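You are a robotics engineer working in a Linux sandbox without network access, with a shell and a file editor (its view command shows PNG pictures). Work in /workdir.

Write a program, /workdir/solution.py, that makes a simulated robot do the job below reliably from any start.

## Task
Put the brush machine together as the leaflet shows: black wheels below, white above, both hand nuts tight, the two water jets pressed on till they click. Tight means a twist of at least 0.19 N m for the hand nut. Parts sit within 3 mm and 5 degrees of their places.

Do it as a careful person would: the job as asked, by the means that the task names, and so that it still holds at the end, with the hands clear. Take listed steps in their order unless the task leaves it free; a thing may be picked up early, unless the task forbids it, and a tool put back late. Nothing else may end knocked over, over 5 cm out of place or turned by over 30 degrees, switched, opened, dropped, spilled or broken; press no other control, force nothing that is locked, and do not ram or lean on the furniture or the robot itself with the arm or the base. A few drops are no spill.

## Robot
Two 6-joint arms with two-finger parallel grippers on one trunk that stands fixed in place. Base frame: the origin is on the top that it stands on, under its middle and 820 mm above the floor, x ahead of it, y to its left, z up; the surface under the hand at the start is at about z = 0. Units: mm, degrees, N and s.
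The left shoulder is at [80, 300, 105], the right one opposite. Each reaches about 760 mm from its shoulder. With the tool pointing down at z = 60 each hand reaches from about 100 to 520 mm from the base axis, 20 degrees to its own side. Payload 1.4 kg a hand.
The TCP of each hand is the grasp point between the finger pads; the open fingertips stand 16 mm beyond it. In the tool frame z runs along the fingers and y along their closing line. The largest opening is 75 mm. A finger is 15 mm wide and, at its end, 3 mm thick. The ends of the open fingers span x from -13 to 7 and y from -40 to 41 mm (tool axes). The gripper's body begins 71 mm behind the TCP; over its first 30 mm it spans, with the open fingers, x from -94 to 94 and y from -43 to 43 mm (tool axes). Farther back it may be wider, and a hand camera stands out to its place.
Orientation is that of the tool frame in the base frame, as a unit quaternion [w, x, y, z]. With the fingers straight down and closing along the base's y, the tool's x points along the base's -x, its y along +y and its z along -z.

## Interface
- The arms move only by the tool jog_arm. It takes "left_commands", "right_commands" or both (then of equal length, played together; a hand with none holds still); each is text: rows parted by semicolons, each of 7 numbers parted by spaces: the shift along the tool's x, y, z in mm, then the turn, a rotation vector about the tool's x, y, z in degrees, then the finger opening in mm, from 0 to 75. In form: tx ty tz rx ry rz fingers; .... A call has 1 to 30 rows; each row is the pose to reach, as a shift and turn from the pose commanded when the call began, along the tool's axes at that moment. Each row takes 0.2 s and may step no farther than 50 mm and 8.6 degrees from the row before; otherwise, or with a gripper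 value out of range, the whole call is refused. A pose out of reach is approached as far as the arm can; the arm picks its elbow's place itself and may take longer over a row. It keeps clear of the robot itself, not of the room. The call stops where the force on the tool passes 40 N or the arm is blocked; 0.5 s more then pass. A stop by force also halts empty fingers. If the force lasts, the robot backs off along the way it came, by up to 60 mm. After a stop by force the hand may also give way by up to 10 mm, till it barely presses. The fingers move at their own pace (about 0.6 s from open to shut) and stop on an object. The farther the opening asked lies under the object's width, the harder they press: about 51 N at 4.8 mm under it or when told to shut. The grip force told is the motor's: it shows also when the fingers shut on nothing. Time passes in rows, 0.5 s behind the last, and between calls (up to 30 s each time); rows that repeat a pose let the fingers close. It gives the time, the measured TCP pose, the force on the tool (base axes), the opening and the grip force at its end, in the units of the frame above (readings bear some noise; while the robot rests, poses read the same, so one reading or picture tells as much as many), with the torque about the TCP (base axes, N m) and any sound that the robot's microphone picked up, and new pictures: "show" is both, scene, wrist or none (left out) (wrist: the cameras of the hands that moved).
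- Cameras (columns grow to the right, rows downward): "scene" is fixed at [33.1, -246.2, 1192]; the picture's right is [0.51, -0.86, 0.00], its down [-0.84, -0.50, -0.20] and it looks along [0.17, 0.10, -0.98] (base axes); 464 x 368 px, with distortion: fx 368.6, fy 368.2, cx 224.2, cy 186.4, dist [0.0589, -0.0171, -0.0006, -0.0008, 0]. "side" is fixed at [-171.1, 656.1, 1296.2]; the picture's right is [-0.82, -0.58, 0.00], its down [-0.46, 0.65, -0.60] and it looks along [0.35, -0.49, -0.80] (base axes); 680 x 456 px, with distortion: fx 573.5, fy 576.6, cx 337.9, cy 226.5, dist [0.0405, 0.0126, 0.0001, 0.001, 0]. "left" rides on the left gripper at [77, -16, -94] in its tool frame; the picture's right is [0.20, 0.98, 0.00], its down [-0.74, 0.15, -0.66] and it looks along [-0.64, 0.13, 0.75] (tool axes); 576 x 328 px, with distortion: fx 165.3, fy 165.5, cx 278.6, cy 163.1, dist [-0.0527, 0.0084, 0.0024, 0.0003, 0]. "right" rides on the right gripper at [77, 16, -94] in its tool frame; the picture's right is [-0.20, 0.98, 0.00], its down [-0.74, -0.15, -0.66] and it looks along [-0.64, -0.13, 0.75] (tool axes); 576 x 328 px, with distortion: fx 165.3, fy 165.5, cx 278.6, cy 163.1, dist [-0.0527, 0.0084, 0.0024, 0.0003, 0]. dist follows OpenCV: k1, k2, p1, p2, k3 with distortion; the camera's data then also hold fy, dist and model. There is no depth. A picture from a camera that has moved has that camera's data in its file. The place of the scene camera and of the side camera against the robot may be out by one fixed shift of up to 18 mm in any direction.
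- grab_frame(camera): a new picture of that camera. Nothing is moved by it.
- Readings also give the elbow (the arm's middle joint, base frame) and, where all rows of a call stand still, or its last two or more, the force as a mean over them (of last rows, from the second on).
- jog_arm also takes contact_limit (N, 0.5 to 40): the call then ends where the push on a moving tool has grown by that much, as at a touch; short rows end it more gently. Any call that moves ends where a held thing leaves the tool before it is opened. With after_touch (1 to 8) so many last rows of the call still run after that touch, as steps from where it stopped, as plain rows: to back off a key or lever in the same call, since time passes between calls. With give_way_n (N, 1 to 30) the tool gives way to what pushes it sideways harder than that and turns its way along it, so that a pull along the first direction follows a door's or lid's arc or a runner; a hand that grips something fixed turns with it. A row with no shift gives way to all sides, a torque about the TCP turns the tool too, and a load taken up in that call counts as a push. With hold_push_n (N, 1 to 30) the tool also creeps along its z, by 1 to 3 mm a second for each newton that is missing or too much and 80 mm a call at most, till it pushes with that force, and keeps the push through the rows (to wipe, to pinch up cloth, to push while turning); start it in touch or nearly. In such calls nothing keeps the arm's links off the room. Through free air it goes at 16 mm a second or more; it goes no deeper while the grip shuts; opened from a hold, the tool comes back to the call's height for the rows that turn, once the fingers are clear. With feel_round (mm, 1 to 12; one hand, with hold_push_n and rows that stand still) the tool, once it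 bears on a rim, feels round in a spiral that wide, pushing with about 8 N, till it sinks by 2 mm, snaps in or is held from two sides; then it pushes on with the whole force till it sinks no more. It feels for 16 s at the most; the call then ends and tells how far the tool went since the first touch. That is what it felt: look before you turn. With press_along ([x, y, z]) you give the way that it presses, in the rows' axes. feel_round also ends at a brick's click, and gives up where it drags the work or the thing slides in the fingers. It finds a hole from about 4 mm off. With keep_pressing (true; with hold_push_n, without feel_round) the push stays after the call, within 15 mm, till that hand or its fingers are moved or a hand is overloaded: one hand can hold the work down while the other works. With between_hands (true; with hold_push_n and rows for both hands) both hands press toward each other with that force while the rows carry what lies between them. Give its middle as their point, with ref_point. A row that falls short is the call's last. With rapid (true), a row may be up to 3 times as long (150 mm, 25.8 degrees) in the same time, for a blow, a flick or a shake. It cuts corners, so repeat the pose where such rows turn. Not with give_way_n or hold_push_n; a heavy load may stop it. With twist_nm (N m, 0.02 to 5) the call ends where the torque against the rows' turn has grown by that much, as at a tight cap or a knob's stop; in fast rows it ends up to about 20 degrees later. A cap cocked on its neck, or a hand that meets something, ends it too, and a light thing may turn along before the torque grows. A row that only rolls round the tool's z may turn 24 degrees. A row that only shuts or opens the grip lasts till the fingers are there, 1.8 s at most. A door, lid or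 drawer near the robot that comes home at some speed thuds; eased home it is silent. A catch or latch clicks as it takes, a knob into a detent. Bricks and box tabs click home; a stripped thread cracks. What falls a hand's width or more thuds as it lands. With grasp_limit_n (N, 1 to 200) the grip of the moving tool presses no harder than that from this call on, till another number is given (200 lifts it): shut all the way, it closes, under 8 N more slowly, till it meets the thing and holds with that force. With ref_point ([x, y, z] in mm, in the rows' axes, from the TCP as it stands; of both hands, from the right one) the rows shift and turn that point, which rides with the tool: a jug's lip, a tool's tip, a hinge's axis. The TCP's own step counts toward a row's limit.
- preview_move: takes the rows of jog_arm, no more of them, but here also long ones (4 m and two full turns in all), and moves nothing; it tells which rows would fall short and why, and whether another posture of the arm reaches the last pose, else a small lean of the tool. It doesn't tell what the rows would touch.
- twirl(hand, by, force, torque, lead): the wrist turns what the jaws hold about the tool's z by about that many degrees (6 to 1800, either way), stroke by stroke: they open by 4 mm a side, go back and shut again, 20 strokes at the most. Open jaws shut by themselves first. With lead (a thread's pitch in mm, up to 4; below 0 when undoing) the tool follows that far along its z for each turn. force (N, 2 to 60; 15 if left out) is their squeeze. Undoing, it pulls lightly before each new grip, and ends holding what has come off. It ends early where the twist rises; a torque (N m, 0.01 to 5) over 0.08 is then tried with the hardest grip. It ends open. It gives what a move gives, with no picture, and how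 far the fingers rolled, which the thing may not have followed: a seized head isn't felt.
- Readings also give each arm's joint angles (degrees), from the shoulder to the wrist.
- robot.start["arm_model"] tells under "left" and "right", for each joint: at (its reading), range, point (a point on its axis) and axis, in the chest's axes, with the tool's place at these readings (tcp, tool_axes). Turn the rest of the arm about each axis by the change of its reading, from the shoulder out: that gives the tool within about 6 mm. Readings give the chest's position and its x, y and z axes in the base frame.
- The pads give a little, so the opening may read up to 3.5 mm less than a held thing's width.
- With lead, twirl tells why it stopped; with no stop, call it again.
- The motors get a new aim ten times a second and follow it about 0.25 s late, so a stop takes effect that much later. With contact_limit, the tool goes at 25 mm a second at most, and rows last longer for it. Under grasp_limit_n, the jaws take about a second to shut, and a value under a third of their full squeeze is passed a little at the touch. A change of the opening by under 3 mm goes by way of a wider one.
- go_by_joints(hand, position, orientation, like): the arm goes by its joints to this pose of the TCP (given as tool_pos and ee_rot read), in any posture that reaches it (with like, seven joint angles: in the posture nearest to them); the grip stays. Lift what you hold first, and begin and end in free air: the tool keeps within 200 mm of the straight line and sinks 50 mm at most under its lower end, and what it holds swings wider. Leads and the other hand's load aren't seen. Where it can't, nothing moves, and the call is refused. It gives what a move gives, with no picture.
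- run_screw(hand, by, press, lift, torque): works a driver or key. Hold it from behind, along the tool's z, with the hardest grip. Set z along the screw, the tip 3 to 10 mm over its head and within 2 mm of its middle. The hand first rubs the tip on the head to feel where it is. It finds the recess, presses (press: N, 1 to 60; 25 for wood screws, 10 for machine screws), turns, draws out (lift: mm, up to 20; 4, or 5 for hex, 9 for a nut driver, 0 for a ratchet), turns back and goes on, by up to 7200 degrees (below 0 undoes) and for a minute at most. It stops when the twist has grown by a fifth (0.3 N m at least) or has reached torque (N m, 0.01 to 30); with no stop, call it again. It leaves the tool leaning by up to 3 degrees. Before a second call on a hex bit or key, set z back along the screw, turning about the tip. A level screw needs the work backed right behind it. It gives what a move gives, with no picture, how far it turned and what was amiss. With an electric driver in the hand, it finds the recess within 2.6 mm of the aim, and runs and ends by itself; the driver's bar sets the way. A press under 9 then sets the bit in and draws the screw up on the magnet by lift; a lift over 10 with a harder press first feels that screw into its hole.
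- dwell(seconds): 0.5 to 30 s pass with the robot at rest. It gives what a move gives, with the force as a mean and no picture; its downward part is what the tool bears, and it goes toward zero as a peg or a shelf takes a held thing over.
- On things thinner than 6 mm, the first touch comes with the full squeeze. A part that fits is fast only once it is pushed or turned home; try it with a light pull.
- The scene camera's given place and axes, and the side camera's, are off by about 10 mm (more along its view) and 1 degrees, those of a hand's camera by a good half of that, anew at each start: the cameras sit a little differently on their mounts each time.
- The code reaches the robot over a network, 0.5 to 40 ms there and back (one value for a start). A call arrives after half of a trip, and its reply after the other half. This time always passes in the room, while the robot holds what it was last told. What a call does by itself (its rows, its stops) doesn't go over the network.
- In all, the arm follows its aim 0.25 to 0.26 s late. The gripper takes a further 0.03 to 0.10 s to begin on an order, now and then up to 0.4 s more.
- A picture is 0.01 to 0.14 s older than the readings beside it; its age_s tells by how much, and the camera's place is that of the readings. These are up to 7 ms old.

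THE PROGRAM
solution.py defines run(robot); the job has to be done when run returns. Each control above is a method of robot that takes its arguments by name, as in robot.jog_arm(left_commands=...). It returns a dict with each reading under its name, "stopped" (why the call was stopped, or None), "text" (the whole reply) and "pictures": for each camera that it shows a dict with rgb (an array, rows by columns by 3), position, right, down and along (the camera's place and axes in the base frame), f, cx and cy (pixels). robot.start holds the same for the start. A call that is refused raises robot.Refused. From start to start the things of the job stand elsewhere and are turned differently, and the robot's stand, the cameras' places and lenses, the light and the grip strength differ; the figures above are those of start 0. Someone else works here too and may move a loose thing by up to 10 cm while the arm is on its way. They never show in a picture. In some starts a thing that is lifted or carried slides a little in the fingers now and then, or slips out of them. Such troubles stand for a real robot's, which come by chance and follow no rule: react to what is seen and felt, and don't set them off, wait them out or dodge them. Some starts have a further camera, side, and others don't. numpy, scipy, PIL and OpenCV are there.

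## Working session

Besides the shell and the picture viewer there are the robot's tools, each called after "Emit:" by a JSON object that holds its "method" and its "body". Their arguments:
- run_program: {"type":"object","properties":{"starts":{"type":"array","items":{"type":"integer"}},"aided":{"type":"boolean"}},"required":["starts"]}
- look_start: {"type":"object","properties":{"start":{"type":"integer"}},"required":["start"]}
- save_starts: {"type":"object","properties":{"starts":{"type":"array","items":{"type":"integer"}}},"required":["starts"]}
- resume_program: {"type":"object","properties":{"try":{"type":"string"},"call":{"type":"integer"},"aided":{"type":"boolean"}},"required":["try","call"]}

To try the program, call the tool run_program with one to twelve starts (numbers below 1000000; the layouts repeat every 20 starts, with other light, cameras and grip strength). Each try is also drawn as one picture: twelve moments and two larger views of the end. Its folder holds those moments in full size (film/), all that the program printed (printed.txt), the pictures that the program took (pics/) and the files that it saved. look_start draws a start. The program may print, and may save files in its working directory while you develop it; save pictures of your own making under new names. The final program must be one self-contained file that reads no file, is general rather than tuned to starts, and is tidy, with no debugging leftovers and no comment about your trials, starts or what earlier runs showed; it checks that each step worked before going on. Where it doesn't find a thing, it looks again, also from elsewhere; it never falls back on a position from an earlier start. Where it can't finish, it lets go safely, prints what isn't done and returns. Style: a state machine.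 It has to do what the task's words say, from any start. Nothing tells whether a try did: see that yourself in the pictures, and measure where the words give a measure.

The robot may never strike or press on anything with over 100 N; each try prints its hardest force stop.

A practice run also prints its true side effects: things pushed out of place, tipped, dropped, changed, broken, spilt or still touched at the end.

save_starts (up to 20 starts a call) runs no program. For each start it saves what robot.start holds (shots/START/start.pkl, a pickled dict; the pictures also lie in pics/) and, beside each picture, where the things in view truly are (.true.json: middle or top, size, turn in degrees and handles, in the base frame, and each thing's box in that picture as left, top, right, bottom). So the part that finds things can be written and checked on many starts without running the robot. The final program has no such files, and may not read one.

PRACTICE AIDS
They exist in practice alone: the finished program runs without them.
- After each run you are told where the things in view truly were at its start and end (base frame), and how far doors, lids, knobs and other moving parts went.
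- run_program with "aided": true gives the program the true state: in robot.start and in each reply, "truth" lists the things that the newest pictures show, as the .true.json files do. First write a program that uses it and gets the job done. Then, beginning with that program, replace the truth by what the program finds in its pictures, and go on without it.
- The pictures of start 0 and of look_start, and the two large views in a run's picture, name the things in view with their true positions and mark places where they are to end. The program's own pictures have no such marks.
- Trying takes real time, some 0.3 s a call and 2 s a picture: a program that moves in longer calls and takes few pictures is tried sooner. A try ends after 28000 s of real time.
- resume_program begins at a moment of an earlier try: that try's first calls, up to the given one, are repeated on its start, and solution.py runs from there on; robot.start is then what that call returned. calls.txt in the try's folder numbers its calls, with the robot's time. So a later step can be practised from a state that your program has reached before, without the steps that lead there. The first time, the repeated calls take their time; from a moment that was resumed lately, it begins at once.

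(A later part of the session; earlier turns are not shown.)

```bash
cd /workdir && cat src/e_arm.py src/d_belief.py
```

```text
# ---------------------------------------------------------------------------
# An arm: where it truly is, and how to move it in spite of its soft, sticky joints
# ---------------------------------------------------------------------------

FRICTION = np.array([0.45, 0.68, 0.9, 1.0, 0.68, 0.67])   # degrees that a moving joint trails its aim
STIFFNESS = np.array([80, 80, 80, 10, 10, 10])            # N m per radian
SWAY = np.repeat([1.5, -1.35, 1.2, -1.05, 0.9, -0.75, 0.6], 2)
AHEAD = np.array([0, 25, 76, 79, 90, 0])                  # joint angles with the tool pointing down in front of the shoulder
STRAIGHTEST_ELBOW = 36.0                                  # a straighter arm is hard to place
ROW_MM, ROW_DEGREES, CALL_ROWS = 45.0, 7.5, 30

# The hand's camera and the corners of its body, in tool axes, and how far each keeps from the upper arm.
HAND_CORNERS = np.vstack([(77, 0, -94), grid((-90, 5), both(45), (-100, -65))])
HAND_ROOM = np.array([82] + [62] * 8)

# An arm's errors, as (mean, sigma): joint offsets, sag, the tool's seat, the stand, link lengths, gear play,
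# and a drift for what these leave over, which fades as the arm moves on.
ARM_ERRORS = np.array(
    [(0, 0.4)] * 3 + [(0, 3.0)] * 2 + [(0, 4.0)]
    + [(0.06, 0.06)] * 2 + [(0.35, 0.6)] * 2
    + [(3.8, 2.8), (0, 2.8), (-1.5, 2.8)] + [(0, 0.3)] * 3
    + [(0, 4.0)] * 3 + [(0, 0.8), (-1.1, 0.8), (0, 0.8)]
    + [(0, 0.5)] * 3
    + [(0.14, 0.08)] + [(0, 0.08)] * 3 + [(0.08, 0.08)] * 2
    + [(0, 0.7)] * 3 + [(0, 0.15)] * 3)
OFFSETS, STAND, DRIFT = slice(0, 6), slice(16, 19), slice(-6, None)


class Trouble(Exception):
    """A step did not go as it should."""


class Lost(Trouble):
    """A thing is not where it was thought to be."""

    def __init__(self, thing, words):
        super().__init__(f"the {thing.kind.name} {words}")
        self.thing = thing


class Chain:
    """The six turning joints of an arm, as the robot describes them."""

    def __init__(self, start, side):
        model = start["arm_model"][side]
        chest = from_axes(start["chest position"], start["chest axes"])
        self.turning = [n for n, (low, high) in enumerate(model["range"]) if high > low]
        self.rest, self.limits, points, axes = (np.array(model[key], float)[self.turning]
                                                for key in ("at", "range", "point", "axis"))
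        self.points = apply(chest, points)
        self.axes = axes @ chest[:3, :3].T / np.linalg.norm(axes, axis=1, keepdims=True)
        self.tool = chest @ from_axes(model["tcp"], model["tool_axes"])

    def frames(self, angles):
        """The tool's pose, and a point and the direction of each joint's axis."""
        turned, points, axes = np.eye(4), np.zeros((6, 3)), np.zeros((6, 3))
        for n, (point, axis, angle) in enumerate(zip(self.points, self.axes, angles - self.rest)):
            points[n], axes[n] = apply(turned, point), turned[:3, :3] @ axis
            joint = pose(turn=axis * angle)
            joint[:3, 3] = point - joint[:3, :3] @ point
            turned = turned @ joint
        return turned @ self.tool, points, axes

    def forward(self, angles):
        return self.frames(angles)[0]

    def jacobian(self, angles):
        tool, points, axes = self.frames(angles)
        return np.vstack([np.radians(np.cross(axes, tool[:3, 3] - points)).T, axes.T])

    def solve(self, goal, angles, model=None):
        """The angles, from these on, at which the model of the arm has the tool at the goal; or None."""
        weights = np.array([1, 1, 1, 3.5, 3.5, 3.5])
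        for _ in range(25):
            miss = gap(goal, (model or self.forward)(angles)) * weights
            if norm(miss) < 0.03:
                return angles
            slope = self.jacobian(angles) * weights[:, None]
            step = np.linalg.solve(slope.T @ slope + 0.005 * np.eye(6), slope.T @ miss)
            angles = angles + step * min(1, 25 / np.abs(step).max())
        return None

    def refined(self, angles, tool):
        """The joints' coarse readings, brought into line with the finer reading of the tool's pose."""
        weights = np.array([1, 1, 1, 1.5, 1.5, 1.5])
        slope = self.jacobian(angles) * weights[:, None]
        return angles + np.linalg.solve(slope.T @ slope + np.eye(6), slope.T @ (gap(tool, self.forward(angles)) * weights))

    def leeway(self, angles):
        """Degrees to the nearest joint limit, or to where the hand would meet the upper arm."""
        if angles is None:
            return -90.0
        tool, points, _ = self.frames(angles)
        corners, upper = apply(tool, HAND_CORNERS) - points[1], points[2] - points[1]
        apart = np.linalg.norm(corners - np.outer(np.clip(corners @ upper / (upper @ upper), 0, 1), upper), axis=1)
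        return min(*(angles - self.limits[:, 0]), *(self.limits[:, 1] - angles), *(apart - HAND_ROOM) / 3,
                   angles[2] - STRAIGHTEST_ELBOW)


class Arm:
    def __init__(self, robot, side, belief):
        self.robot, self.side, self.belief = robot, side, belief
        self.chain = Chain(robot.start, side)
        self.stand = self.chain.points[0] * (1, 1, 0)
        self.rest_pose = leaning((330, 1.4 * self.stand[1], 240), 0, 35)
        self.errors = ARM_ERRORS[:, 0].copy()
        self.slot = belief.enrol(self, self.first_doubt())
        self.droop = np.array([0, 0.12, 0.15, 0, 0, 0])
        self.heard, self.in_step = "", False
        self.opening, self.held, self.angles, self.aim = FULL_OPENING, None, self.chain.rest, self.chain.rest
        self.take_reading(robot.start)
        self.aim, self.commanded = self.angles, self.chain.forward(self.angles)
        self.stated_mount = inverse(self.commanded) @ View(robot.start["pictures"][side]).stated
        self.camera = Thing(belief, None, self.stated_mount, (5, 3, 5, 0.5, 0.5, 0.5), self)

    # Where it is

    def first_doubt(self):
        """The covariance of the errors. The joint offsets turn the hand, but hardly shift it in front of the shoulder."""
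        mix = np.diag(ARM_ERRORS[:, 1])
        mix[STAND, OFFSETS] = -self.chain.jacobian(AHEAD)[:3] * ARM_ERRORS[OFFSETS, 1]
        return mix @ mix.T

    def take_reading(self, reply):
        w, x, y, z = reply[f"{self.side}_ee_rot"]
        measured = pose(reply[f"{self.side}_tool_pos"], Rotation.from_quat([x, y, z, w]).as_rotvec(degrees=True))
        self.take_pose(measured, np.array(reply[f"{self.side}_joint angles"], float)[self.chain.turning])
        self.width = reply[f"{self.side}_grip_width"]
        self.listen(reply)
        self.stopped = reply.get("stopped") or next((key for key in reply if "out of reach" in key), None)
        self.reply = reply

    def listen(self, reply):
        self.heard += str(reply.get("heard") or "")

    def take_pose(self, measured, rough):
        angles = self.chain.refined(rough, measured)
        kept = np.exp(-(norm(angles - self.angles) + 0.3) / 12)
        drift = slice(self.slot.stop - 6, self.slot.stop)
        rows = self.belief.blank()
        rows[:, drift] = kept * np.eye(6)
        self.belief.carry(drift, rows, (1 - kept ** 2) * spread(*ARM_ERRORS[DRIFT, 1]))
        self.errors[DRIFT] *= kept
        self.angles = angles

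    def error_slopes(self, angles, trailing):
        """The tool's pose with the joint offsets alone, and how each of the arm's errors steps it."""
        tool, points, axes = self.chain.frames(angles + self.errors[OFFSETS])
        joints = np.vstack([np.radians(np.cross(axes, tool[:3, 3] - points)).T, axes.T])
        masses = np.array([0, 1.4, 1.0, 0.45, 0, 0.7])
        centres = np.vstack([points[0], (points[1:3] + points[2:4]) / 2, points[4], points[4], points[5] + 45 * tool[:3, 2]])
        arms = np.triu(np.ones((6, 6)))[..., None] * (centres - points[:, None]) * masses[:, None]
        load = (np.cross(arms.sum(1), (0, 0, -0.0098)) * axes).sum(1)
        links = np.diff(points[1:5], axis=0)
        lengths = np.vstack([links.T / np.linalg.norm(links, axis=1), np.zeros((3, 3))])
        return tool, np.hstack([joints, (joints * load)[:, 1:5], step_axes(tool), lever(tool[:3, 3] - self.stand),
                                lengths, joints * np.tanh(3 * trailing), np.eye(6)])

    def place(self, angles=None):
        """The tool's true pose as far as it is known: now, or at rest at other angles."""
        trailing = self.angles - self.aim - self.droop if angles is None else 0
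        tool, slopes = self.error_slopes(self.angles if angles is None else angles, trailing)
        return nudged(tool, slopes[:, 6:] @ self.errors[6:])

    def rows(self):
        rows = self.belief.blank()
        rows[:, self.slot] = self.error_slopes(self.angles, self.angles - self.aim - self.droop)[1]
        return rows

    def correct(self, step):
        self.errors += step

    def bodies(self):
        """The hand as (shape, pose) pairs in tool axes."""
        return [(FINGERS[side], pose((0, side * self.width / 2, 0))) for side in FINGERS] + [(PALM, pose())]

    def level(self):
        """Axes at the TCP, given in the tool's, whose y is the closing line and whose z points up."""
        up = self.place()[2]
        return pose(turn=(0, np.degrees(np.arctan2(up[0], up[2])), 0))

    # What it reaches

    def bearing(self, position):
        return np.degrees(np.arctan2(*(position[:2] - self.stand[:2])[::-1]))

    def angles_for(self, goal, near=None):
        if near is None:
            bearing, (base, roll) = self.bearing(goal[:3, 3]), np.sign(self.chain.axes[[0, 5], 2])
            near = np.array([base * bearing, 25, 85, 50, 90, roll * np.clip(wrap(heading(goal) - bearing), -90, 90)])
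        return self.chain.solve(goal, near, self.place)

    def eased(self, tool):
        """A nearby pose as it is, or leaning about the TCP as little as the arm's reach asks."""
        leans = sorted(grid(span(12, 3), span(12, 3)), key=norm)
        tools = (nudged(tool, (0, 0, 0, *lean, 0)) for lean in leans)
        return next((leant for leant in tools if self.chain.leeway(self.angles_for(leant, self.angles)) > 0), tool)

    def way(self, goals):
        """The angles that lead through these nearby poses."""
        path = [self.angles]
        for goal in goals:
            path.append(self.angles_for(goal, path[-1]))
            if self.chain.leeway(path[-1]) < min(-1, self.chain.leeway(self.angles)):
                raise Trouble(f"the {self.side} arm cannot reach")
        return path[1:]

    # Moving

    def command(self, aims, opening=None, **options):
        """Send these joint aims, row by row. Tells whether all of them were played."""
        self.opening = self.opening if opening is None else opening
        targets, last = [], self.aim
        for aim in np.clip(aims, *self.chain.limits.T):
            way = gap(self.chain.forward(aim), self.chain.forward(last))
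            count = int(max(norm(way[:3]) / ROW_MM, norm(way[3:]) / ROW_DEGREES) * 1.05) + 1
            targets += list(np.linspace(last, aim, count + 1)[1:])
            last = aim
        for first in range(0, len(targets), CALL_ROWS):
            batch = targets[first:first + CALL_ROWS]
            steps = [inverse(self.commanded) @ self.chain.forward(aim) for aim in batch]
            rows = "; ".join(" ".join(f"{value:.3f}" for value in (*step[:3, 3], *turn_of(step), self.opening))
                             for step in steps)
            self.take_reading(self.robot.jog_arm(**{f"{self.side}_commands": rows}, **options))
            self.aim = self.angles if self.stopped else batch[-1]
            self.commanded = self.chain.forward(self.aim)
            if self.stopped:
                self.in_step = False
                return False
        return True

    def follow(self, path, opening=None, push=0.0, sway=False, **limits):
        """Move through these angles, leading each joint by its friction, by the load and by a downward push.

        Swaying at the end, ever less and the joints against each other, leaves each at rest on its aim.
        """
        lift = np.degrees(0.001) * ((self.held.kind.weight if self.held else 0) - push)
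        aims, last, lead = [], self.angles, np.zeros(6)
        for angles in path:
            step, last = angles - last, angles
            lead = np.clip(lead + step / 0.15, -1, 1)
            jacobian = self.chain.jacobian(angles)
            rest = angles - self.droop + np.degrees(jacobian[2] * lift / STIFFNESS)
            aims.append(rest + FRICTION * lead)
        aims += aims[-1:] * (1 if np.abs(step).max() < 1.5 else 2)
        if sway:
            signs = min(grid(*[(1, -1)] * 6), key=lambda signs: norm(jacobian[:3] @ (signs * FRICTION)))
            aims += [rest + signs * FRICTION * share for share in (*SWAY, 0)]
        if not self.command(aims, opening, **limits) and not (limits and "torque" in self.stopped):
            raise Trouble(f"the {self.side} arm was stopped: {self.stopped}")

    def move(self, goal, pace=25.0, **options):
        """Go straight to the goal, at about so many mm a row. Tells the angles aimed at."""
        start = self.place(self.angles)
        step = gap(goal, start)
        count = int(max(norm(step[:3]) / pace, norm(step[3:]) / 5)) + 1
        path = self.way(nudged(start, step * (n + 1) / count) for n in range(count))
        self.follow(path, **options)
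        return path[-1]

    def settle(self, goal, within=1.0, tries=3):
        """Come to rest at the goal, in free air, and learn how far the joints hang off their aims there."""
        for _ in range(tries):
            self.synchronise()
            angles = self.move(goal, pace=8, sway=True)
            miss = self.angles - angles
            if np.abs(miss).max() > 1.5:
                self.in_step = False
            else:
                self.droop = np.clip(self.droop + miss * np.where(np.abs(miss) > 0.35, 0.8, 0.5), -FRICTION, FRICTION)
            if norm(gap(goal, self.place())[:3]) < within:
                break

    def fingers(self, opening):
        self.command([self.aim] * 2, opening)

    def synchronise(self):
        """Make certain, if there is any doubt, what pose the robot counts the next rows from."""
        if self.in_step:
            return
        goal, like = self.chain.forward(self.angles), np.zeros(len(self.reply[f"{self.side}_joint angles"]))
        like[self.chain.turning] = self.angles
        x, y, z, w = Rotation.from_matrix(goal[:3, :3]).as_quat().tolist()
        self.aim, self.commanded, self.in_step = self.angles, goal, True
        with contextlib.suppress(self.robot.Refused):
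            self.take_reading(self.robot.go_by_joints(hand=self.side, position=goal[:3, 3].tolist(),
                                                      orientation=[w, x, y, z], like=like.tolist()))


# ---------------------------------------------------------------------------
# Belief: one Kalman filter over the arms' errors and the places of cameras and things
# ---------------------------------------------------------------------------


class Belief:
    def __init__(self):
        self.covariance = np.zeros((0, 0))
        self.members = []

    def enrol(self, member, covariance):
        self.members.append(member)
        self.covariance = block_diag(self.covariance, covariance)
        return slice(len(self.covariance) - len(covariance), len(self.covariance))

    def blank(self):
        return np.zeros((6, len(self.covariance)))

    def carry(self, slot, rows, noise):
        """The slot's errors become these sums of the present errors, plus noise of this covariance."""
        change = np.eye(len(self.covariance))
        change[slot] = rows
        self.covariance = change @ self.covariance @ change.T
        self.covariance[slot, slot] += noise

    def expected(self, rows, noise):
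        return rows @ self.covariance @ rows.T + noise

    def learn(self, rows, expected, found, left=None):
        """Take in that rows @ errors, expected within one covariance, was found with the other one left."""
        gain = np.linalg.solve(expected, rows @ self.covariance).T
        step = gain @ found
        for member in self.members:
            member.correct(step[member.slot])
        if left is not None:
            self.covariance -= gain @ (expected - left) @ gain.T
            self.covariance = (self.covariance + self.covariance.T) / 2


class Thing:
    """Something with a pose in its parent's axes: those of an arm's tool, the machine or, with none, the room."""

    def __init__(self, belief, kind, pose, sigmas, parent=None):
        self.belief, self.kind, self.pose, self.parent = belief, kind, pose, parent
        self.slot = belief.enrol(self, spread(*sigmas))

    def correct(self, step):
        self.pose = nudged(self.pose, step)

    def place(self):
        return self.parent.place() @ self.pose if self.parent else self.pose

    def rows(self):
        """How the errors of the belief step this thing, in the room's axes."""
        rows = self.belief.blank()
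        rows[:, self.slot] = np.eye(6)
        if self.parent:
            frame = self.parent.place()
            rows = step_axes(frame) @ rows + lever(frame[:3, :3] @ self.pose[:3, 3]) @ self.parent.rows()
        return rows

    def seen_from(self, other):
        """Its pose and rows in the other's axes."""
        mine, frame = self.place(), other.place()
        rows = self.rows() - lever(mine[:3, 3] - frame[:3, 3]) @ other.rows()
        return inverse(frame) @ mine, step_axes(frame).T @ rows

    def hand_to(self, parent):
        self.pose, rows = self.seen_from(parent) if parent else (self.place(), self.rows())
        self.parent = parent
        self.belief.carry(self.slot, rows, 0)

    def play(self, sigmas, axes=None):
        """The covariance of a move by about so much along and about its own axes, or others given in the parent's."""
        axes = self.pose if axes is None else axes
        steps = lever(self.pose[:3, 3] - axes[:3, 3]) @ step_axes(axes)
        return steps @ spread(*sigmas) @ steps.T

    def loosen(self, sigmas, axes=None):
        self.belief.covariance[self.slot, self.slot] += self.play(sigmas, axes)

    def restart(self, pose, sigmas, parent=None):
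        self.pose, self.parent = pose, parent
        self.belief.carry(self.slot, 0, spread(*sigmas))
```

```bash
cd /workdir && cat src/g_plan.py src/c_shapes.py; cat rt.py; cat build.sh devlayer.py full.py
```

```text
# ---------------------------------------------------------------------------
# The leaflet, and the choice of arm and grasp for each of its steps
# ---------------------------------------------------------------------------

# A step: the part's seat on the machine and, counted up from there, the height at which the part
# meets what guides it and the height down to which it goes without force.
Step = namedtuple("Step", "kind seat mouth end")
Plan = namedtuple("Plan", "part arm grasp direct")
RELAY_COST = 25
STOPOVERS = [(x, 222) for x in (-130, -90, -50, 10, 70)]     # in the machine's axes


def leaflet():
    steps = [Step(PAN, (0, 0, 0), SHAFT_TOP, 0), Step(SOLE, (0, 0, PAN_FLOOR), FENCE_TOP - PAN_FLOOR, 1.5)]
    steps += [Step(JET, (NIPPLE_X, side * NIPPLE_Y, NIPPLE_FOOT), NIPPLE_TOP - NIPPLE_FOOT, 4) for side in (1, -1)]
    level = COLLAR_TOP
    for kind, height in ((BLACK_WHEEL, 34), (SPACER, 14), (WHITE_WHEEL, 34), (DISC, 9), (NUT, 22)):
        steps += [Step(kind, (0, side * SHAFT_Y, level), SHAFT_TOP - level, 10 * (kind is NUT)) for side in (1, -1)]
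        level += height
    return steps + [Step(GUARD, (POST_X, 0, 0), POST_TOP, 0)]


def lifting(kind, height, share=1.0):
    """The step that lifts a part. The guard may also lean toward the robot as it rises, for the wrist to follow."""
    return np.array([0, 0, height, 0, -share * np.clip(5 + height / 7, 0, 13) * (kind is GUARD), 0])


def hover_height(kind):
    """How far over their grasp the fingertips clear the part."""
    return kind.height - kind.grip_level + 16


class Planner:
    def __init__(self, bench):
        self.bench = bench

    def best_of(self, arm, tools, bulk, lifts, ignored=()):
        """The cost and the best of the tool poses that is clear of things, and in reach after each of the lifts."""
        options = [(abs(wrap(heading(tool) - arm.bearing(tool[:3, 3]))) / 15, tool) for tool in tools]
        best = np.inf, None
        for cost, tool in sorted(options, key=lambda option: option[0]):
            if cost >= min(best[0], 8.5):
                break
            postures = [arm.angles_for(nudged(tool, lift)) for lift in lifts]
            leeway = min(map(arm.chain.leeway, postures))
            if leeway > 2:
                room = self.bench.clearance(apply(tool, bulk), ignored)
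                stretch = max(abs(angles[2] - 100) - 45 for angles in postures)
                cost += max(12 - room, 0) + 20 * max(2 - room, 0) + 0.5 * max(12 - leeway, 0) + 0.6 * max(stretch, 0)
                if room > -3 and cost < best[0]:
                    best = cost, tool
        return best

    def grasp_for(self, arm, part, pitch, along=0.0, placed=None):
        """The cost and the tool's pose in the part's axes of the best way to take it, where it is or at that pose."""
        kind, placed = part.kind, part.place() if placed is None else placed
        if kind is GUARD:
            grasps = [upright(yaw=yaw) @ leaning((-85, 0, kind.grip_level), 0, pitch) @ pose(-TOE) for yaw in (90, -90)]
        else:
            grasps = [upright(yaw=yaw) @ leaning((along - 3.5, 0, kind.grip_level), 0, pitch) @ pose(-HEEL)
                      for yaw in np.arange(0, 360, kind.symmetry or 15)]
        hand = self.bench.bulk(arm, kind.opening)
        cost, tool = self.best_of(arm, [placed @ grasp for grasp in grasps], hand[hand[:, 2] < -20] if part.parent else hand,
                                  [lifting(kind, height) for height in (0, 45)], [part])
        return cost, None if tool is None else inverse(placed) @ tool

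    def landing_for(self, arm, kind, grasp, placed, rise):
        """The cost and the part's pose of the best way to put it, so grasped, in this place."""
        tools = [placed @ upright(yaw=yaw) @ grasp for yaw in np.arange(0, 360, kind.symmetry or 10)]
        hand = self.bench.bulk(arm, kind.opening, laden=False)
        cost, tool = self.best_of(arm, tools, hand[hand[:, 2] < -20], [lifting(kind, height) for height in (0, rise)])
        return cost, None if tool is None else tool @ inverse(grasp)

    def seat_for(self, arm, step, grasp):
        return self.landing_for(arm, step.kind, grasp, self.bench.machine.place() @ pose(step.seat), step.mouth + 15)

    def stopover_for(self, arm, part, grasp):
        """The best free place on the bare table for the part, so grasped, to wait for the right arm; or None."""
        bench, kind = self.bench, part.kind
        best = np.inf, None
        for x, y in STOPOVERS:
            spot = upright((*apply(bench.machine.place(), (x, y, 0))[:2], TABLE), 90)
            if bench.clearance(apply(spot, kind.points), [part]) > 15:
                cost, placed = self.landing_for(arm, kind, grasp, spot, 40)
                if cost < best[0]:
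                    cost += 2 * self.grasp_for(bench.right, part, kind.pitches[0], placed=placed)[0]
                    cost += (30 - bench.clearance(apply(spot, 1.5 * kind.points), [part])) / 10
                    best = min(best, (cost, placed), key=lambda option: option[0])
        return best[1]

    def stroke_for(self, arm, step, grasp):
        """The first and the last yaw on the machine of the longest clockwise stroke with a nut so grasped."""
        bench, runs = self.bench, [[]]
        hand = bench.bulk(arm, NUT.width + 20, laden=False)
        for yaw in np.arange(130, -131, -5) - heading(grasp):
            tool = bench.machine.place() @ upright(step.seat, yaw) @ grasp
            if (min(arm.chain.leeway(arm.angles_for(shifted(tool, z=rise))) for rise in (0, step.end + 2)) > 3
                    and bench.clearance(apply(tool, hand[hand[:, 2] < -20])) > 6):
                runs[-1].append(yaw)
            else:
                runs.append([])
        run = max(runs, key=len)
        if len(run) < 16:
            raise Trouble("there is no room to turn the hand nut")
        spare = max(len(run) - 25, 0) // 2
        return run[spare], run[-1 - spare]

    def direct_plans(self, step, parts):
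        """Costs and plans in which one arm takes a part and mounts it."""
        left, right = self.bench.left, self.bench.right
        arms = [right] if step.kind in (NUT, GUARD) else [right, left]
        for part, arm, (rank, pitch) in itertools.product(parts, arms, enumerate(step.kind.pitches)):
            cost, grasp = self.grasp_for(arm, part, pitch)
            if grasp is not None:
                cost += rank + 5 * (arm is left) + (0 if part.parent else self.seat_for(arm, step, grasp)[0])
                yield cost, Plan(part, arm, grasp, True)

    def relay_plan(self, parts):
        """The cost and the best plan in which an arm takes a part, at any pitch, and stands it at a stopover."""
        options, alongs = [], (0, -16, 16) if parts[0].kind.symmetry == 180 else (0,)
        for part, arm, pitch, along in itertools.product(parts, (self.bench.left, self.bench.right), range(2, 47, 4), alongs):
            cost, grasp = self.grasp_for(arm, part, pitch, along)
            if grasp is not None and not part.parent:
                options.append((cost + abs(pitch - 15) / 6 + abs(along) / 4, Plan(part, arm, grasp, False)))
        return next(((cost, plan) for cost, plan in sorted(options, key=lambda option: option[0])
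                     if self.stopover_for(plan.arm, plan.part, plan.grasp) is not None), (np.inf, None))

    def plan(self, step, parts, relays):
        """Which of the parts to take for the step, and how. A stopover is made less readily the more there have been."""
        cost, plan = min(self.direct_plans(step, parts), key=lambda option: option[0], default=(np.inf, None))
        extra = RELAY_COST * (1 + 2 * relays)
        if cost > extra and step.kind is not GUARD:
            relay_cost, relay = self.relay_plan(parts)
            if relay_cost + extra < cost:
                return relay
        if cost == np.inf:
            raise Lost(parts[0], "cannot be taken from where it seems to be")
        return plan


# ---------------------------------------------------------------------------
# The machine, its parts and the hand. A part's origin is the middle of its underside, the
# machine's the middle of its deck; the machine's x points from its front to its back.
# ---------------------------------------------------------------------------

TABLE, BOARD = 0.0, 12.0
DECK_HEIGHT = 70.0
SHAFT_Y, COLLAR_TOP, THREAD_FOOT, SHAFT_TOP = 75.0, 20.0, 106.0, 131.0
THREAD_PITCH = 1.5
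NIPPLE_X, NIPPLE_Y, NIPPLE_FOOT, NIPPLE_TOP = -76.0, 32.0, 8.0, 20.5
POST_X, POST_TOP = 74.0, 50.0
PAN_FLOOR, FENCE_TOP = 2.5, 12.5


def ring(radius, z, x=0.0, y=0.0, sides=32):
    angles = np.arange(sides) * 2 * np.pi / sides
    return np.c_[x + radius * np.cos(angles), y + radius * np.sin(angles), np.full(sides, float(z))]


def lathe(*profile, **where):
    """Points of a body of revolution through the (radius, z) pairs."""
    return np.vstack([ring(radius, z, **where) for radius, z in profile])


def both(size, points=2):
    return np.linspace(-size, size, points)


def line(points, contrast, weight=1.0):
    """An outline that hides nothing."""
    return Body(points, contrast, weight, solid=False)


def machine_shape():
    bodies = [Body(grid(both(79.8, 8), both(132.7, 12), (-60.2, -7)), "teal", rounding=7)]
    for side in (1, -1):
        shaft, nipple = {"y": side * SHAFT_Y}, {"x": NIPPLE_X, "y": side * NIPPLE_Y}
        bodies += [
            Body(lathe((11.9, 0), (11.9, COLLAR_TOP - 1), (10.9, COLLAR_TOP), **shaft), "any", 0.5),
            Body(lathe((5.8, COLLAR_TOP), (5.8, THREAD_FOOT), **shaft), "any", 0.5),
            Body(lathe((4.4, THREAD_FOOT), (4.4, SHAFT_TOP - 1), (3.4, SHAFT_TOP), **shaft), "any"),
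            Body(lathe((8.5, 0), (8.5, NIPPLE_FOOT), sides=6, **nipple), "brass", 1.5),
            Body(lathe((3.6, NIPPLE_FOOT), (3.6, NIPPLE_TOP - 0.8), (2.8, NIPPLE_TOP), **nipple), "brass", 1.5),
            Body(grid(POST_X + both(7.7), (side * 107.3, side * 124.5), (0, POST_TOP)), "any"),
        ]
    return bodies


def pan_shape():
    bodies = [line(grid(both(54.7), both(121.4, 13), (0, 17)), "any"),
              line(grid(both(52.3), both(119, 13), (17,)), "dark", 0.7),
              line(grid(both(43.3), both(25), (FENCE_TOP,)), "light", 0.7),
              Body(grid(both(54), both(121), (0, PAN_FLOOR - 0.5)))]
    for side in (1, -1):
        bodies += [line(ring(11.5, PAN_FLOOR, y=side * SHAFT_Y), "any", 1.5),
                   Body(grid((side * 41, side * 42.8), both(24.5), (0, FENCE_TOP - 0.5))),
                   Body(grid(both(42.8), (side * 23, side * 24.5), (0, FENCE_TOP - 0.5))),
                   Body(grid((side * 52.7, side * 54.7), both(121.4), (0, 17))),
                   Body(grid(both(54.7), (side * 119.4, side * 121.4), (0, 17)))]
    return bodies


def wheel_shape(brush, hub):
    return [Body(lathe((37.9, 1.7), (37.9, 22.8)), brush, 0.7), Body(lathe((18, 22.8), (18, 33.9))),
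            line(ring(18, 34), hub), line(ring(6.3, 34), "dark", 2)]


def nut_shape():
    bodies = [Body(lathe((17, 8.6), (17, 22.4), sides=12), "blue", 1.5)]
    for x, y, _ in ring(1, 0, sides=6):
        lobe = lathe((6.5, 8.6), (6.5, 22.4), x=13 * x, y=13 * y, sides=16)
        root = lathe((10, 8.6), (10, 22.4), x=4 * x, y=4 * y, sides=16)
        bodies.append(Body(np.vstack([lobe, root]), "blue", 1.5))
    return bodies + [Body(lathe((9, 0), (9, 8.6), sides=12))]


def finger_shape(side):
    """A finger in tool axes, with its pad in the plane y = 0."""
    tip = [(3.6, 0, 15.2), (3.6, 2.3, 15.2), (1.1, 0, 16), (1.1, 1.8, 16), (-8.6, 0, 15.8), (-8.6, 1.8, 15.8)]
    kink = [(3.6, 0.9, -10.4), (3.6, 6.6, -10.4), (-29.3, 0, -10.4), (-19.6, 4, -10.4)]
    root = [(3.6, 4.5, -50), (3.6, 23.1, -50), (-60, 0, -49.2), (-60, 8, -49.2)]
    carriage = [(4, 4, -72), (4, 24, -72), (-80, 0, -72), (-80, 24, -72)]
    return [Body(np.multiply(points, (1, side, 1)), contrast, weight)
            for points, contrast, weight in ((tip + kink, "dark", 2), (kink + root, "dark", 1), (root + carriage, None, 1))]


FINGERS = {side: finger_shape(side) for side in (1, -1)}
FULL_OPENING = 75.0
PALM = [Body(grid((-90, 5), both(45), (-100, -65))), Body(lathe((35, -100), (35, -200), x=-44, sides=12))]
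HEEL, TOE = np.array([6.0, 0, 16]), np.array([-11.0, 0, 16])     # the fingertip's corners; the heel is on the camera's side


class Kind:
    """What a sort of thing looks like, and how it is held.

    colour: hues and tolerances as in View.tint, to be found at the probes.
    symmetry: the turn after which it looks the same, 0 if it is round.
    width, grip_level, pitches: the fingers close across its y, their tips this far above its underside.
    """

    def __init__(self, name, shape, colour, probes, symmetry=0, count=2, width=0, grip_level=0,
                 pitches=(32, 38, 44), weight=0.4):
        self.name, self.shape, self.colour, self.probes = name, shape, colour, probes
        self.symmetry, self.count = symmetry, count
        self.width, self.grip_level, self.pitches, self.weight = width, grip_level, pitches, weight
        self.opening = np.clip(width + 16, 34, FULL_OPENING)
        self.solids = [body for body in shape if body.solid]
        self.points = np.vstack([body.filling(14) for body in self.solids])
        self.height = self.points[:, 2].max()
        self.reach = np.linalg.norm(self.points[:, :2], axis=1).max()
        self.surroundings = ring(1, self.points[:, 2].min(), sides=8) * np.r_[1.5 * self.points[:, :2].max(0) + 10, 1]

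    def aside(self, step):
        """How far sideways a small step takes it, at its ends if it is oblong."""
        return norm(step[:2]) + (self.symmetry == 180) * self.reach * np.radians(abs(wrap(step[5], 180)))


WHEEL_PROBES = np.vstack([ring(13, 34, sides=5), ring(29, 23, sides=8)])
MACHINE = Kind("machine base", machine_shape(), ((-0.17, 0.01, 0.45), (0.1, 0.07, 0.3)),
               grid(both(65, 3), both(120, 4), (0,)), symmetry=180, count=1)
PAN = Kind("splash pan", pan_shape(), ((0.01, 0.03, 0.45), (0.04, 0.04, 0.2)),
           grid(both(38, 3), (-105, -45, 45, 105), (2,)), symmetry=180, count=1, width=51, grip_level=3, weight=3)
SOLE = Kind("sole brush", [Body(grid(both(37.5), both(20.3), (1.5, 18.5)), "yellow", rounding=1.5),
                           Body(grid(both(36.7), both(18.7), (10, 36)), "red", 0.5)],
            ((0.37, 0.05, 0.36), (0.16, 0.07, 0.22)), grid(both(28, 4), both(11), (36,)),
            symmetry=180, count=1, width=44, grip_level=9, pitches=(25, 32, 38))
JET = Kind("water jet", [Body(lathe((8.3, 0), (8.7, 18.7)), "orange", 1.5), Body(lathe((8.7, 18.7), (3.9, 30)), "orange")],
           ((0.28, 0.22, 0.52), (0.12, 0.1, 0.28)), grid((0,), (0,), (6, 11, 16, 21)),
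           width=18, grip_level=6.5, pitches=(22, 28, 34))
BLACK_WHEEL = Kind("black wheel", wheel_shape("dark", "any"), ((0, 0.01, 0.22), (0.06, 0.06, 0.12)), WHEEL_PROBES,
                   width=36, grip_level=24, weight=0.6)
WHITE_WHEEL = Kind("white wheel", wheel_shape("any", "light"), ((0.01, 0.015, 0.85), (0.035, 0.035, 0.25)), WHEEL_PROBES,
                   width=36, grip_level=24, weight=0.6)
SPACER = Kind("spacer ring", [Body(lathe((12.9, 0.7), (12.9, 13.3)), "red", 1.5, 0.7), line(ring(7.8, 14), "dark", 0.5)],
              ((0.39, 0.06, 0.52), (0.17, 0.07, 0.28)), ring(11, 14, sides=8), width=28, grip_level=2)
DISC = Kind("clamp disc", [Body(lathe((23, 0), (23, 9))), line(ring(23, 9), "any"), line(ring(7.4, 9), "any", 0.5)],
            ((0.005, 0.01, 0.68), (0.025, 0.025, 0.28)), ring(15, 9, sides=8), width=46, grip_level=1)
NUT = Kind("hand nut", nut_shape(), ((-0.15, -0.21, 0.53), (0.09, 0.1, 0.28)), ring(11, 22, sides=8),
           symmetry=60, width=35, grip_level=4, pitches=(40, 36, 44))
GUARD = Kind("splash guard", [Body(grid(both(1.5), both(120, 13), (103.4, 115)), "dark"),
                              Body(grid(both(1.5), both(120, 13), (0, 103.4)), "any")],
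             ((-0.08, -0.03, 0.58), (0.055, 0.05, 0.25)), grid((0,), both(100, 6), (45, 85)),
             symmetry=180, count=1, width=6, grip_level=105, pitches=(-36,), weight=1)
PARTS = (PAN, SOLE, JET, BLACK_WHEEL, SPACER, WHITE_WHEEL, DISC, NUT, GUARD)


import glob,re,sys
for f in sorted(glob.glob('runs/01[01]*/trace.txt')):
    L=[re.sub(r' +',' ',l).replace('[ ','[') for l in open(f).read().split('\n')]
    for i,l in enumerate(L):
        if 'retrace MOVED' in l:
            k=l.split()[-1]
            def err(x):
                m=re.search(r'\| .*?(%s\[.*?\]( y\S+)?( t\S+)?)'%k,x); s=re.findall(r'%s:(\S+)'%k,x); return (m.group(1)[6:] if m else '-')+' s'+','.join(s)
            prev=[x for x in L[max(0,i-12):i] if ' look ' in x][-1:]; nxt=[x for x in L[i:i+14] if ' look ' in x][:2]
            st=[x.split()[-1] for x in L[:i] if ' > ' in x][-1]
            print(f[5:-10],l.split()[0],st,k,' => '.join(err(x) for x in prev+nxt))
#!/bin/bash
cd /workdir
if [ -n "$1" ]; then cat src/*.py devlayer.py $1 > solution.py; else cat src/*.py > solution.py; fi
python3 -c "import ast;ast.parse(open('/workdir/solution.py').read())"
# ----- development layer -----
import pickle, time, traceback, functools, os
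np.set_printoptions(precision=1, suppress=True, linewidth=200)
NAMES={'brush machine base':MACHINE,'splash pan':PAN,'sole brush':SOLE,'splash guard':GUARD,'black brush wheel':BLACK_WHEEL,'white brush wheel':WHITE_WHEEL,'spacer ring':SPACER,'clamp disc':DISC,'hand nut':NUT,'water jet':JET}
class Rec:
    def __init__(s,robot):
        s._r=robot; s.start=robot.start; s.Refused=robot.Refused; s.log=[]; s.clock=0; s.truth=robot.start.get('truth')
    def __getattr__(s,name):
        def call(**kw):
            try: r=getattr(s._r,name)(**kw)
            except s.Refused as x: s.log.append((name,kw,{'refused':str(x)})); raise
            e=dict(r); e.pop('text',None)
            if r.get('pictures'): e['pictures']={c:{**p,'rgb':cv2.imencode('.png',np.asarray(p['rgb']))[1].tobytes()} for c,p in r['pictures'].items()}
            s.log.append((name,kw,e)); s.clock=r.get('clock',s.clock)
            if r.get('truth'): s.truth=r['truth']
            extra={k:v for k,v in r.items() if 'reach' in k or not k.startswith(('left','right','chest','stopped')) and k not in('clock','text','pictures','truth','stopped','taken')}
            if extra or r.get('stopped'): say('   !!',r.get('stopped'),extra)
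            return r
        return call
    def dump(s): pickle.dump(dict(start=s.start,log=s.log),open('log.pkl','wb'))
REC=None
LINES=[]
def say(*a): LINES.append(' '.join(['%d %.0f'%(len(REC.log),REC.clock),*map(str,a)]))
def vs_truth(t):
    c=apply(t.place(),(0,0,30.5 if t.kind is MACHINE else {PAN:8.5,SOLE:18,NUT:11}.get(t.kind,t.kind.height/2)))
    T=[x for x in REC.truth or [] if NAMES.get(x['name']) is t.kind]
    if not T: return '-'
    x=min(T,key=lambda x:norm(c-x['centre'])); d=c-x['centre']
    return '%s%s%s'%(d,' y%.1f'%wrap(yaw_of(t.place())-x['yaw']-(0 if t.kind is NUT else 90),t.kind.symmetry) if t.kind.symmetry else '',' t%.1f/%s'%(tilt_of(t.place()),x['tilt']) if x['tilt'] or tilt_of(t.place())>1 else '')
def trace(cls,name,fmt=None,before=False):
    f=getattr(cls,name)
    @functools.wraps(f)
    def g(s,*a,**k):
        if before: say('>',name,*[getattr(x,'side',None) or getattr(getattr(x,'kind',x),'name','') for x in a])
        r=f(s,*a,**k)
        t=fmt(s,r,*a,**k) if fmt else None
        if t is not None: say(' ',name,t)
        return r
    setattr(cls,name,g)
def short(t): return ''.join(w[:3] for w in t.kind.name.split())
def look_fmt(b,r,arm,lead=None,view=None):
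    sup=r[1]; m=[t for t in (lead,arm.held,b.machine) if t in sup]
    return arm.side[0]+' '+' '.join('%s:%.2f'%(short(t),v) for t,v in sup.items())+' | '+' '.join(short(t)+vs_truth(t) for t in dict.fromkeys(m))
def force(arm): return 'F%s w%.1f'%(np.array(arm.reply[arm.side+'_ft_force']),arm.width)
def tr(name): return [(x['centre'],x['yaw'],x['tilt']) for x in REC.truth or [] if name in x['name']]
def near_truth(t):
    T=[x for x in REC.truth or [] if NAMES.get(x['name']) is t.kind]
    if not T: return ''
    x=min(T,key=lambda x:norm(apply(t.place(),(0,0,t.kind.height/2))-x['centre'])); return 'T%s y%s t%s'%(np.array(x['centre']),x['yaw'],x['tilt'])
def install():
    global print
    trace(Bench,'look',look_fmt)
    trace(Bench,'find',lambda b,r,arm,view,kind,*a,**k:kind.name+(' %s %s'%(r.place()[:3,3],vs_truth(r)) if r else ' -'))
    trace(Bench,'calibrate_camera',lambda b,r,arm:gap(arm.camera.pose,arm.stated_mount))
    trace(Arm,'fingers',lambda a,r,o:'%s %s'%(o,force(a)))
    for n in ('lower','stir'): trace(Hand,n,lambda j,r,seat,h,*a,**k:'to %.1f %s h %.1f off %s %s %s'%(h,a or k or '',j.height(seat),gap(j.arm.held.place(),j.bench.machine.place()@seat),force(j.arm),near_truth(j.arm.held)))
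    trace(Hand,'swing',lambda j,r,nut,grasp,a,b,*c,**k:'%.0f>%.0f at %.1f h %.1f tw %.2f %s %s'%(a,b,j.hand_yaw(grasp),nut.pose[2,3]-111,j.twist(),force(j.arm),near_truth(nut)) if k else None)
    trace(Bench,'retrace',lambda b,r,arm,v,t,*a:'MOVED '+short(t) if r else None)
    trace(Arm,'settle',lambda a,r,goal,**k:'%s droop %s'%(gap(a.place(),goal),a.droop*10))
    trace(Planner,'plan',lambda p,r,*a:'%s %s direct %s at %s head %.0f pitch %.0f q %s'%(short(r.part),r.arm.side,r.direct,r.part.place()[:3,3],heading(r.part.place()@r.grasp),180-tilt_of(r.grasp),r.arm.angles_for(r.part.place()@r.grasp).round()))
    trace(Planner,'stroke_for',lambda p,r,*a:np.array(r))
    for st in State:
        if st is not State.DONE: trace(Job,st.name.lower(),None,True)
    real=print
    def both(*a,**k): k and real(*a,**k); say('TROUBLE',*a); real('%d %.0f'%(len(REC.log),REC.clock),*a)
    print=both
def run(robot):
    global REC
    REC=Rec(robot); install(); t=time.process_time()
    try: dev_run(REC)
    except Exception: print(traceback.format_exc()[-500:])
    finally:
        REC.dump(); say('cpu %.0f'%(time.process_time()-t)); open('trace.txt','w').write('\n'.join(LINES)+'\n')
def which(robot):
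    p=[x for x in robot.start['truth'] if x['name']=='splash pan'][0]['centre']
    return min(PANS,key=lambda k:norm(np.array(PANS[k])-p[:2]))
PANS={0: [478.0, 343.0], 1: [470.0, 346.0], 2: [449.0, 336.0], 3: [430.0, 329.0], 4: [443.0, 335.0], 5: [463.0, 325.0], 7: [456.0, 341.0], 8: [480.0, 327.0], 9: [439.0, 337.0], 10: [473.0, 339.0], 11: [470.0, 325.0], 12: [442.0, 332.0], 13: [428.0, 326.0], 14: [440.0, 339.0], 15: [456.0, 330.0], 17: [459.0, 319.0], 18: [456.0, 333.0], 19: [464.0, 340.0]}
def dev_run(robot):
    Job(robot).run()
```

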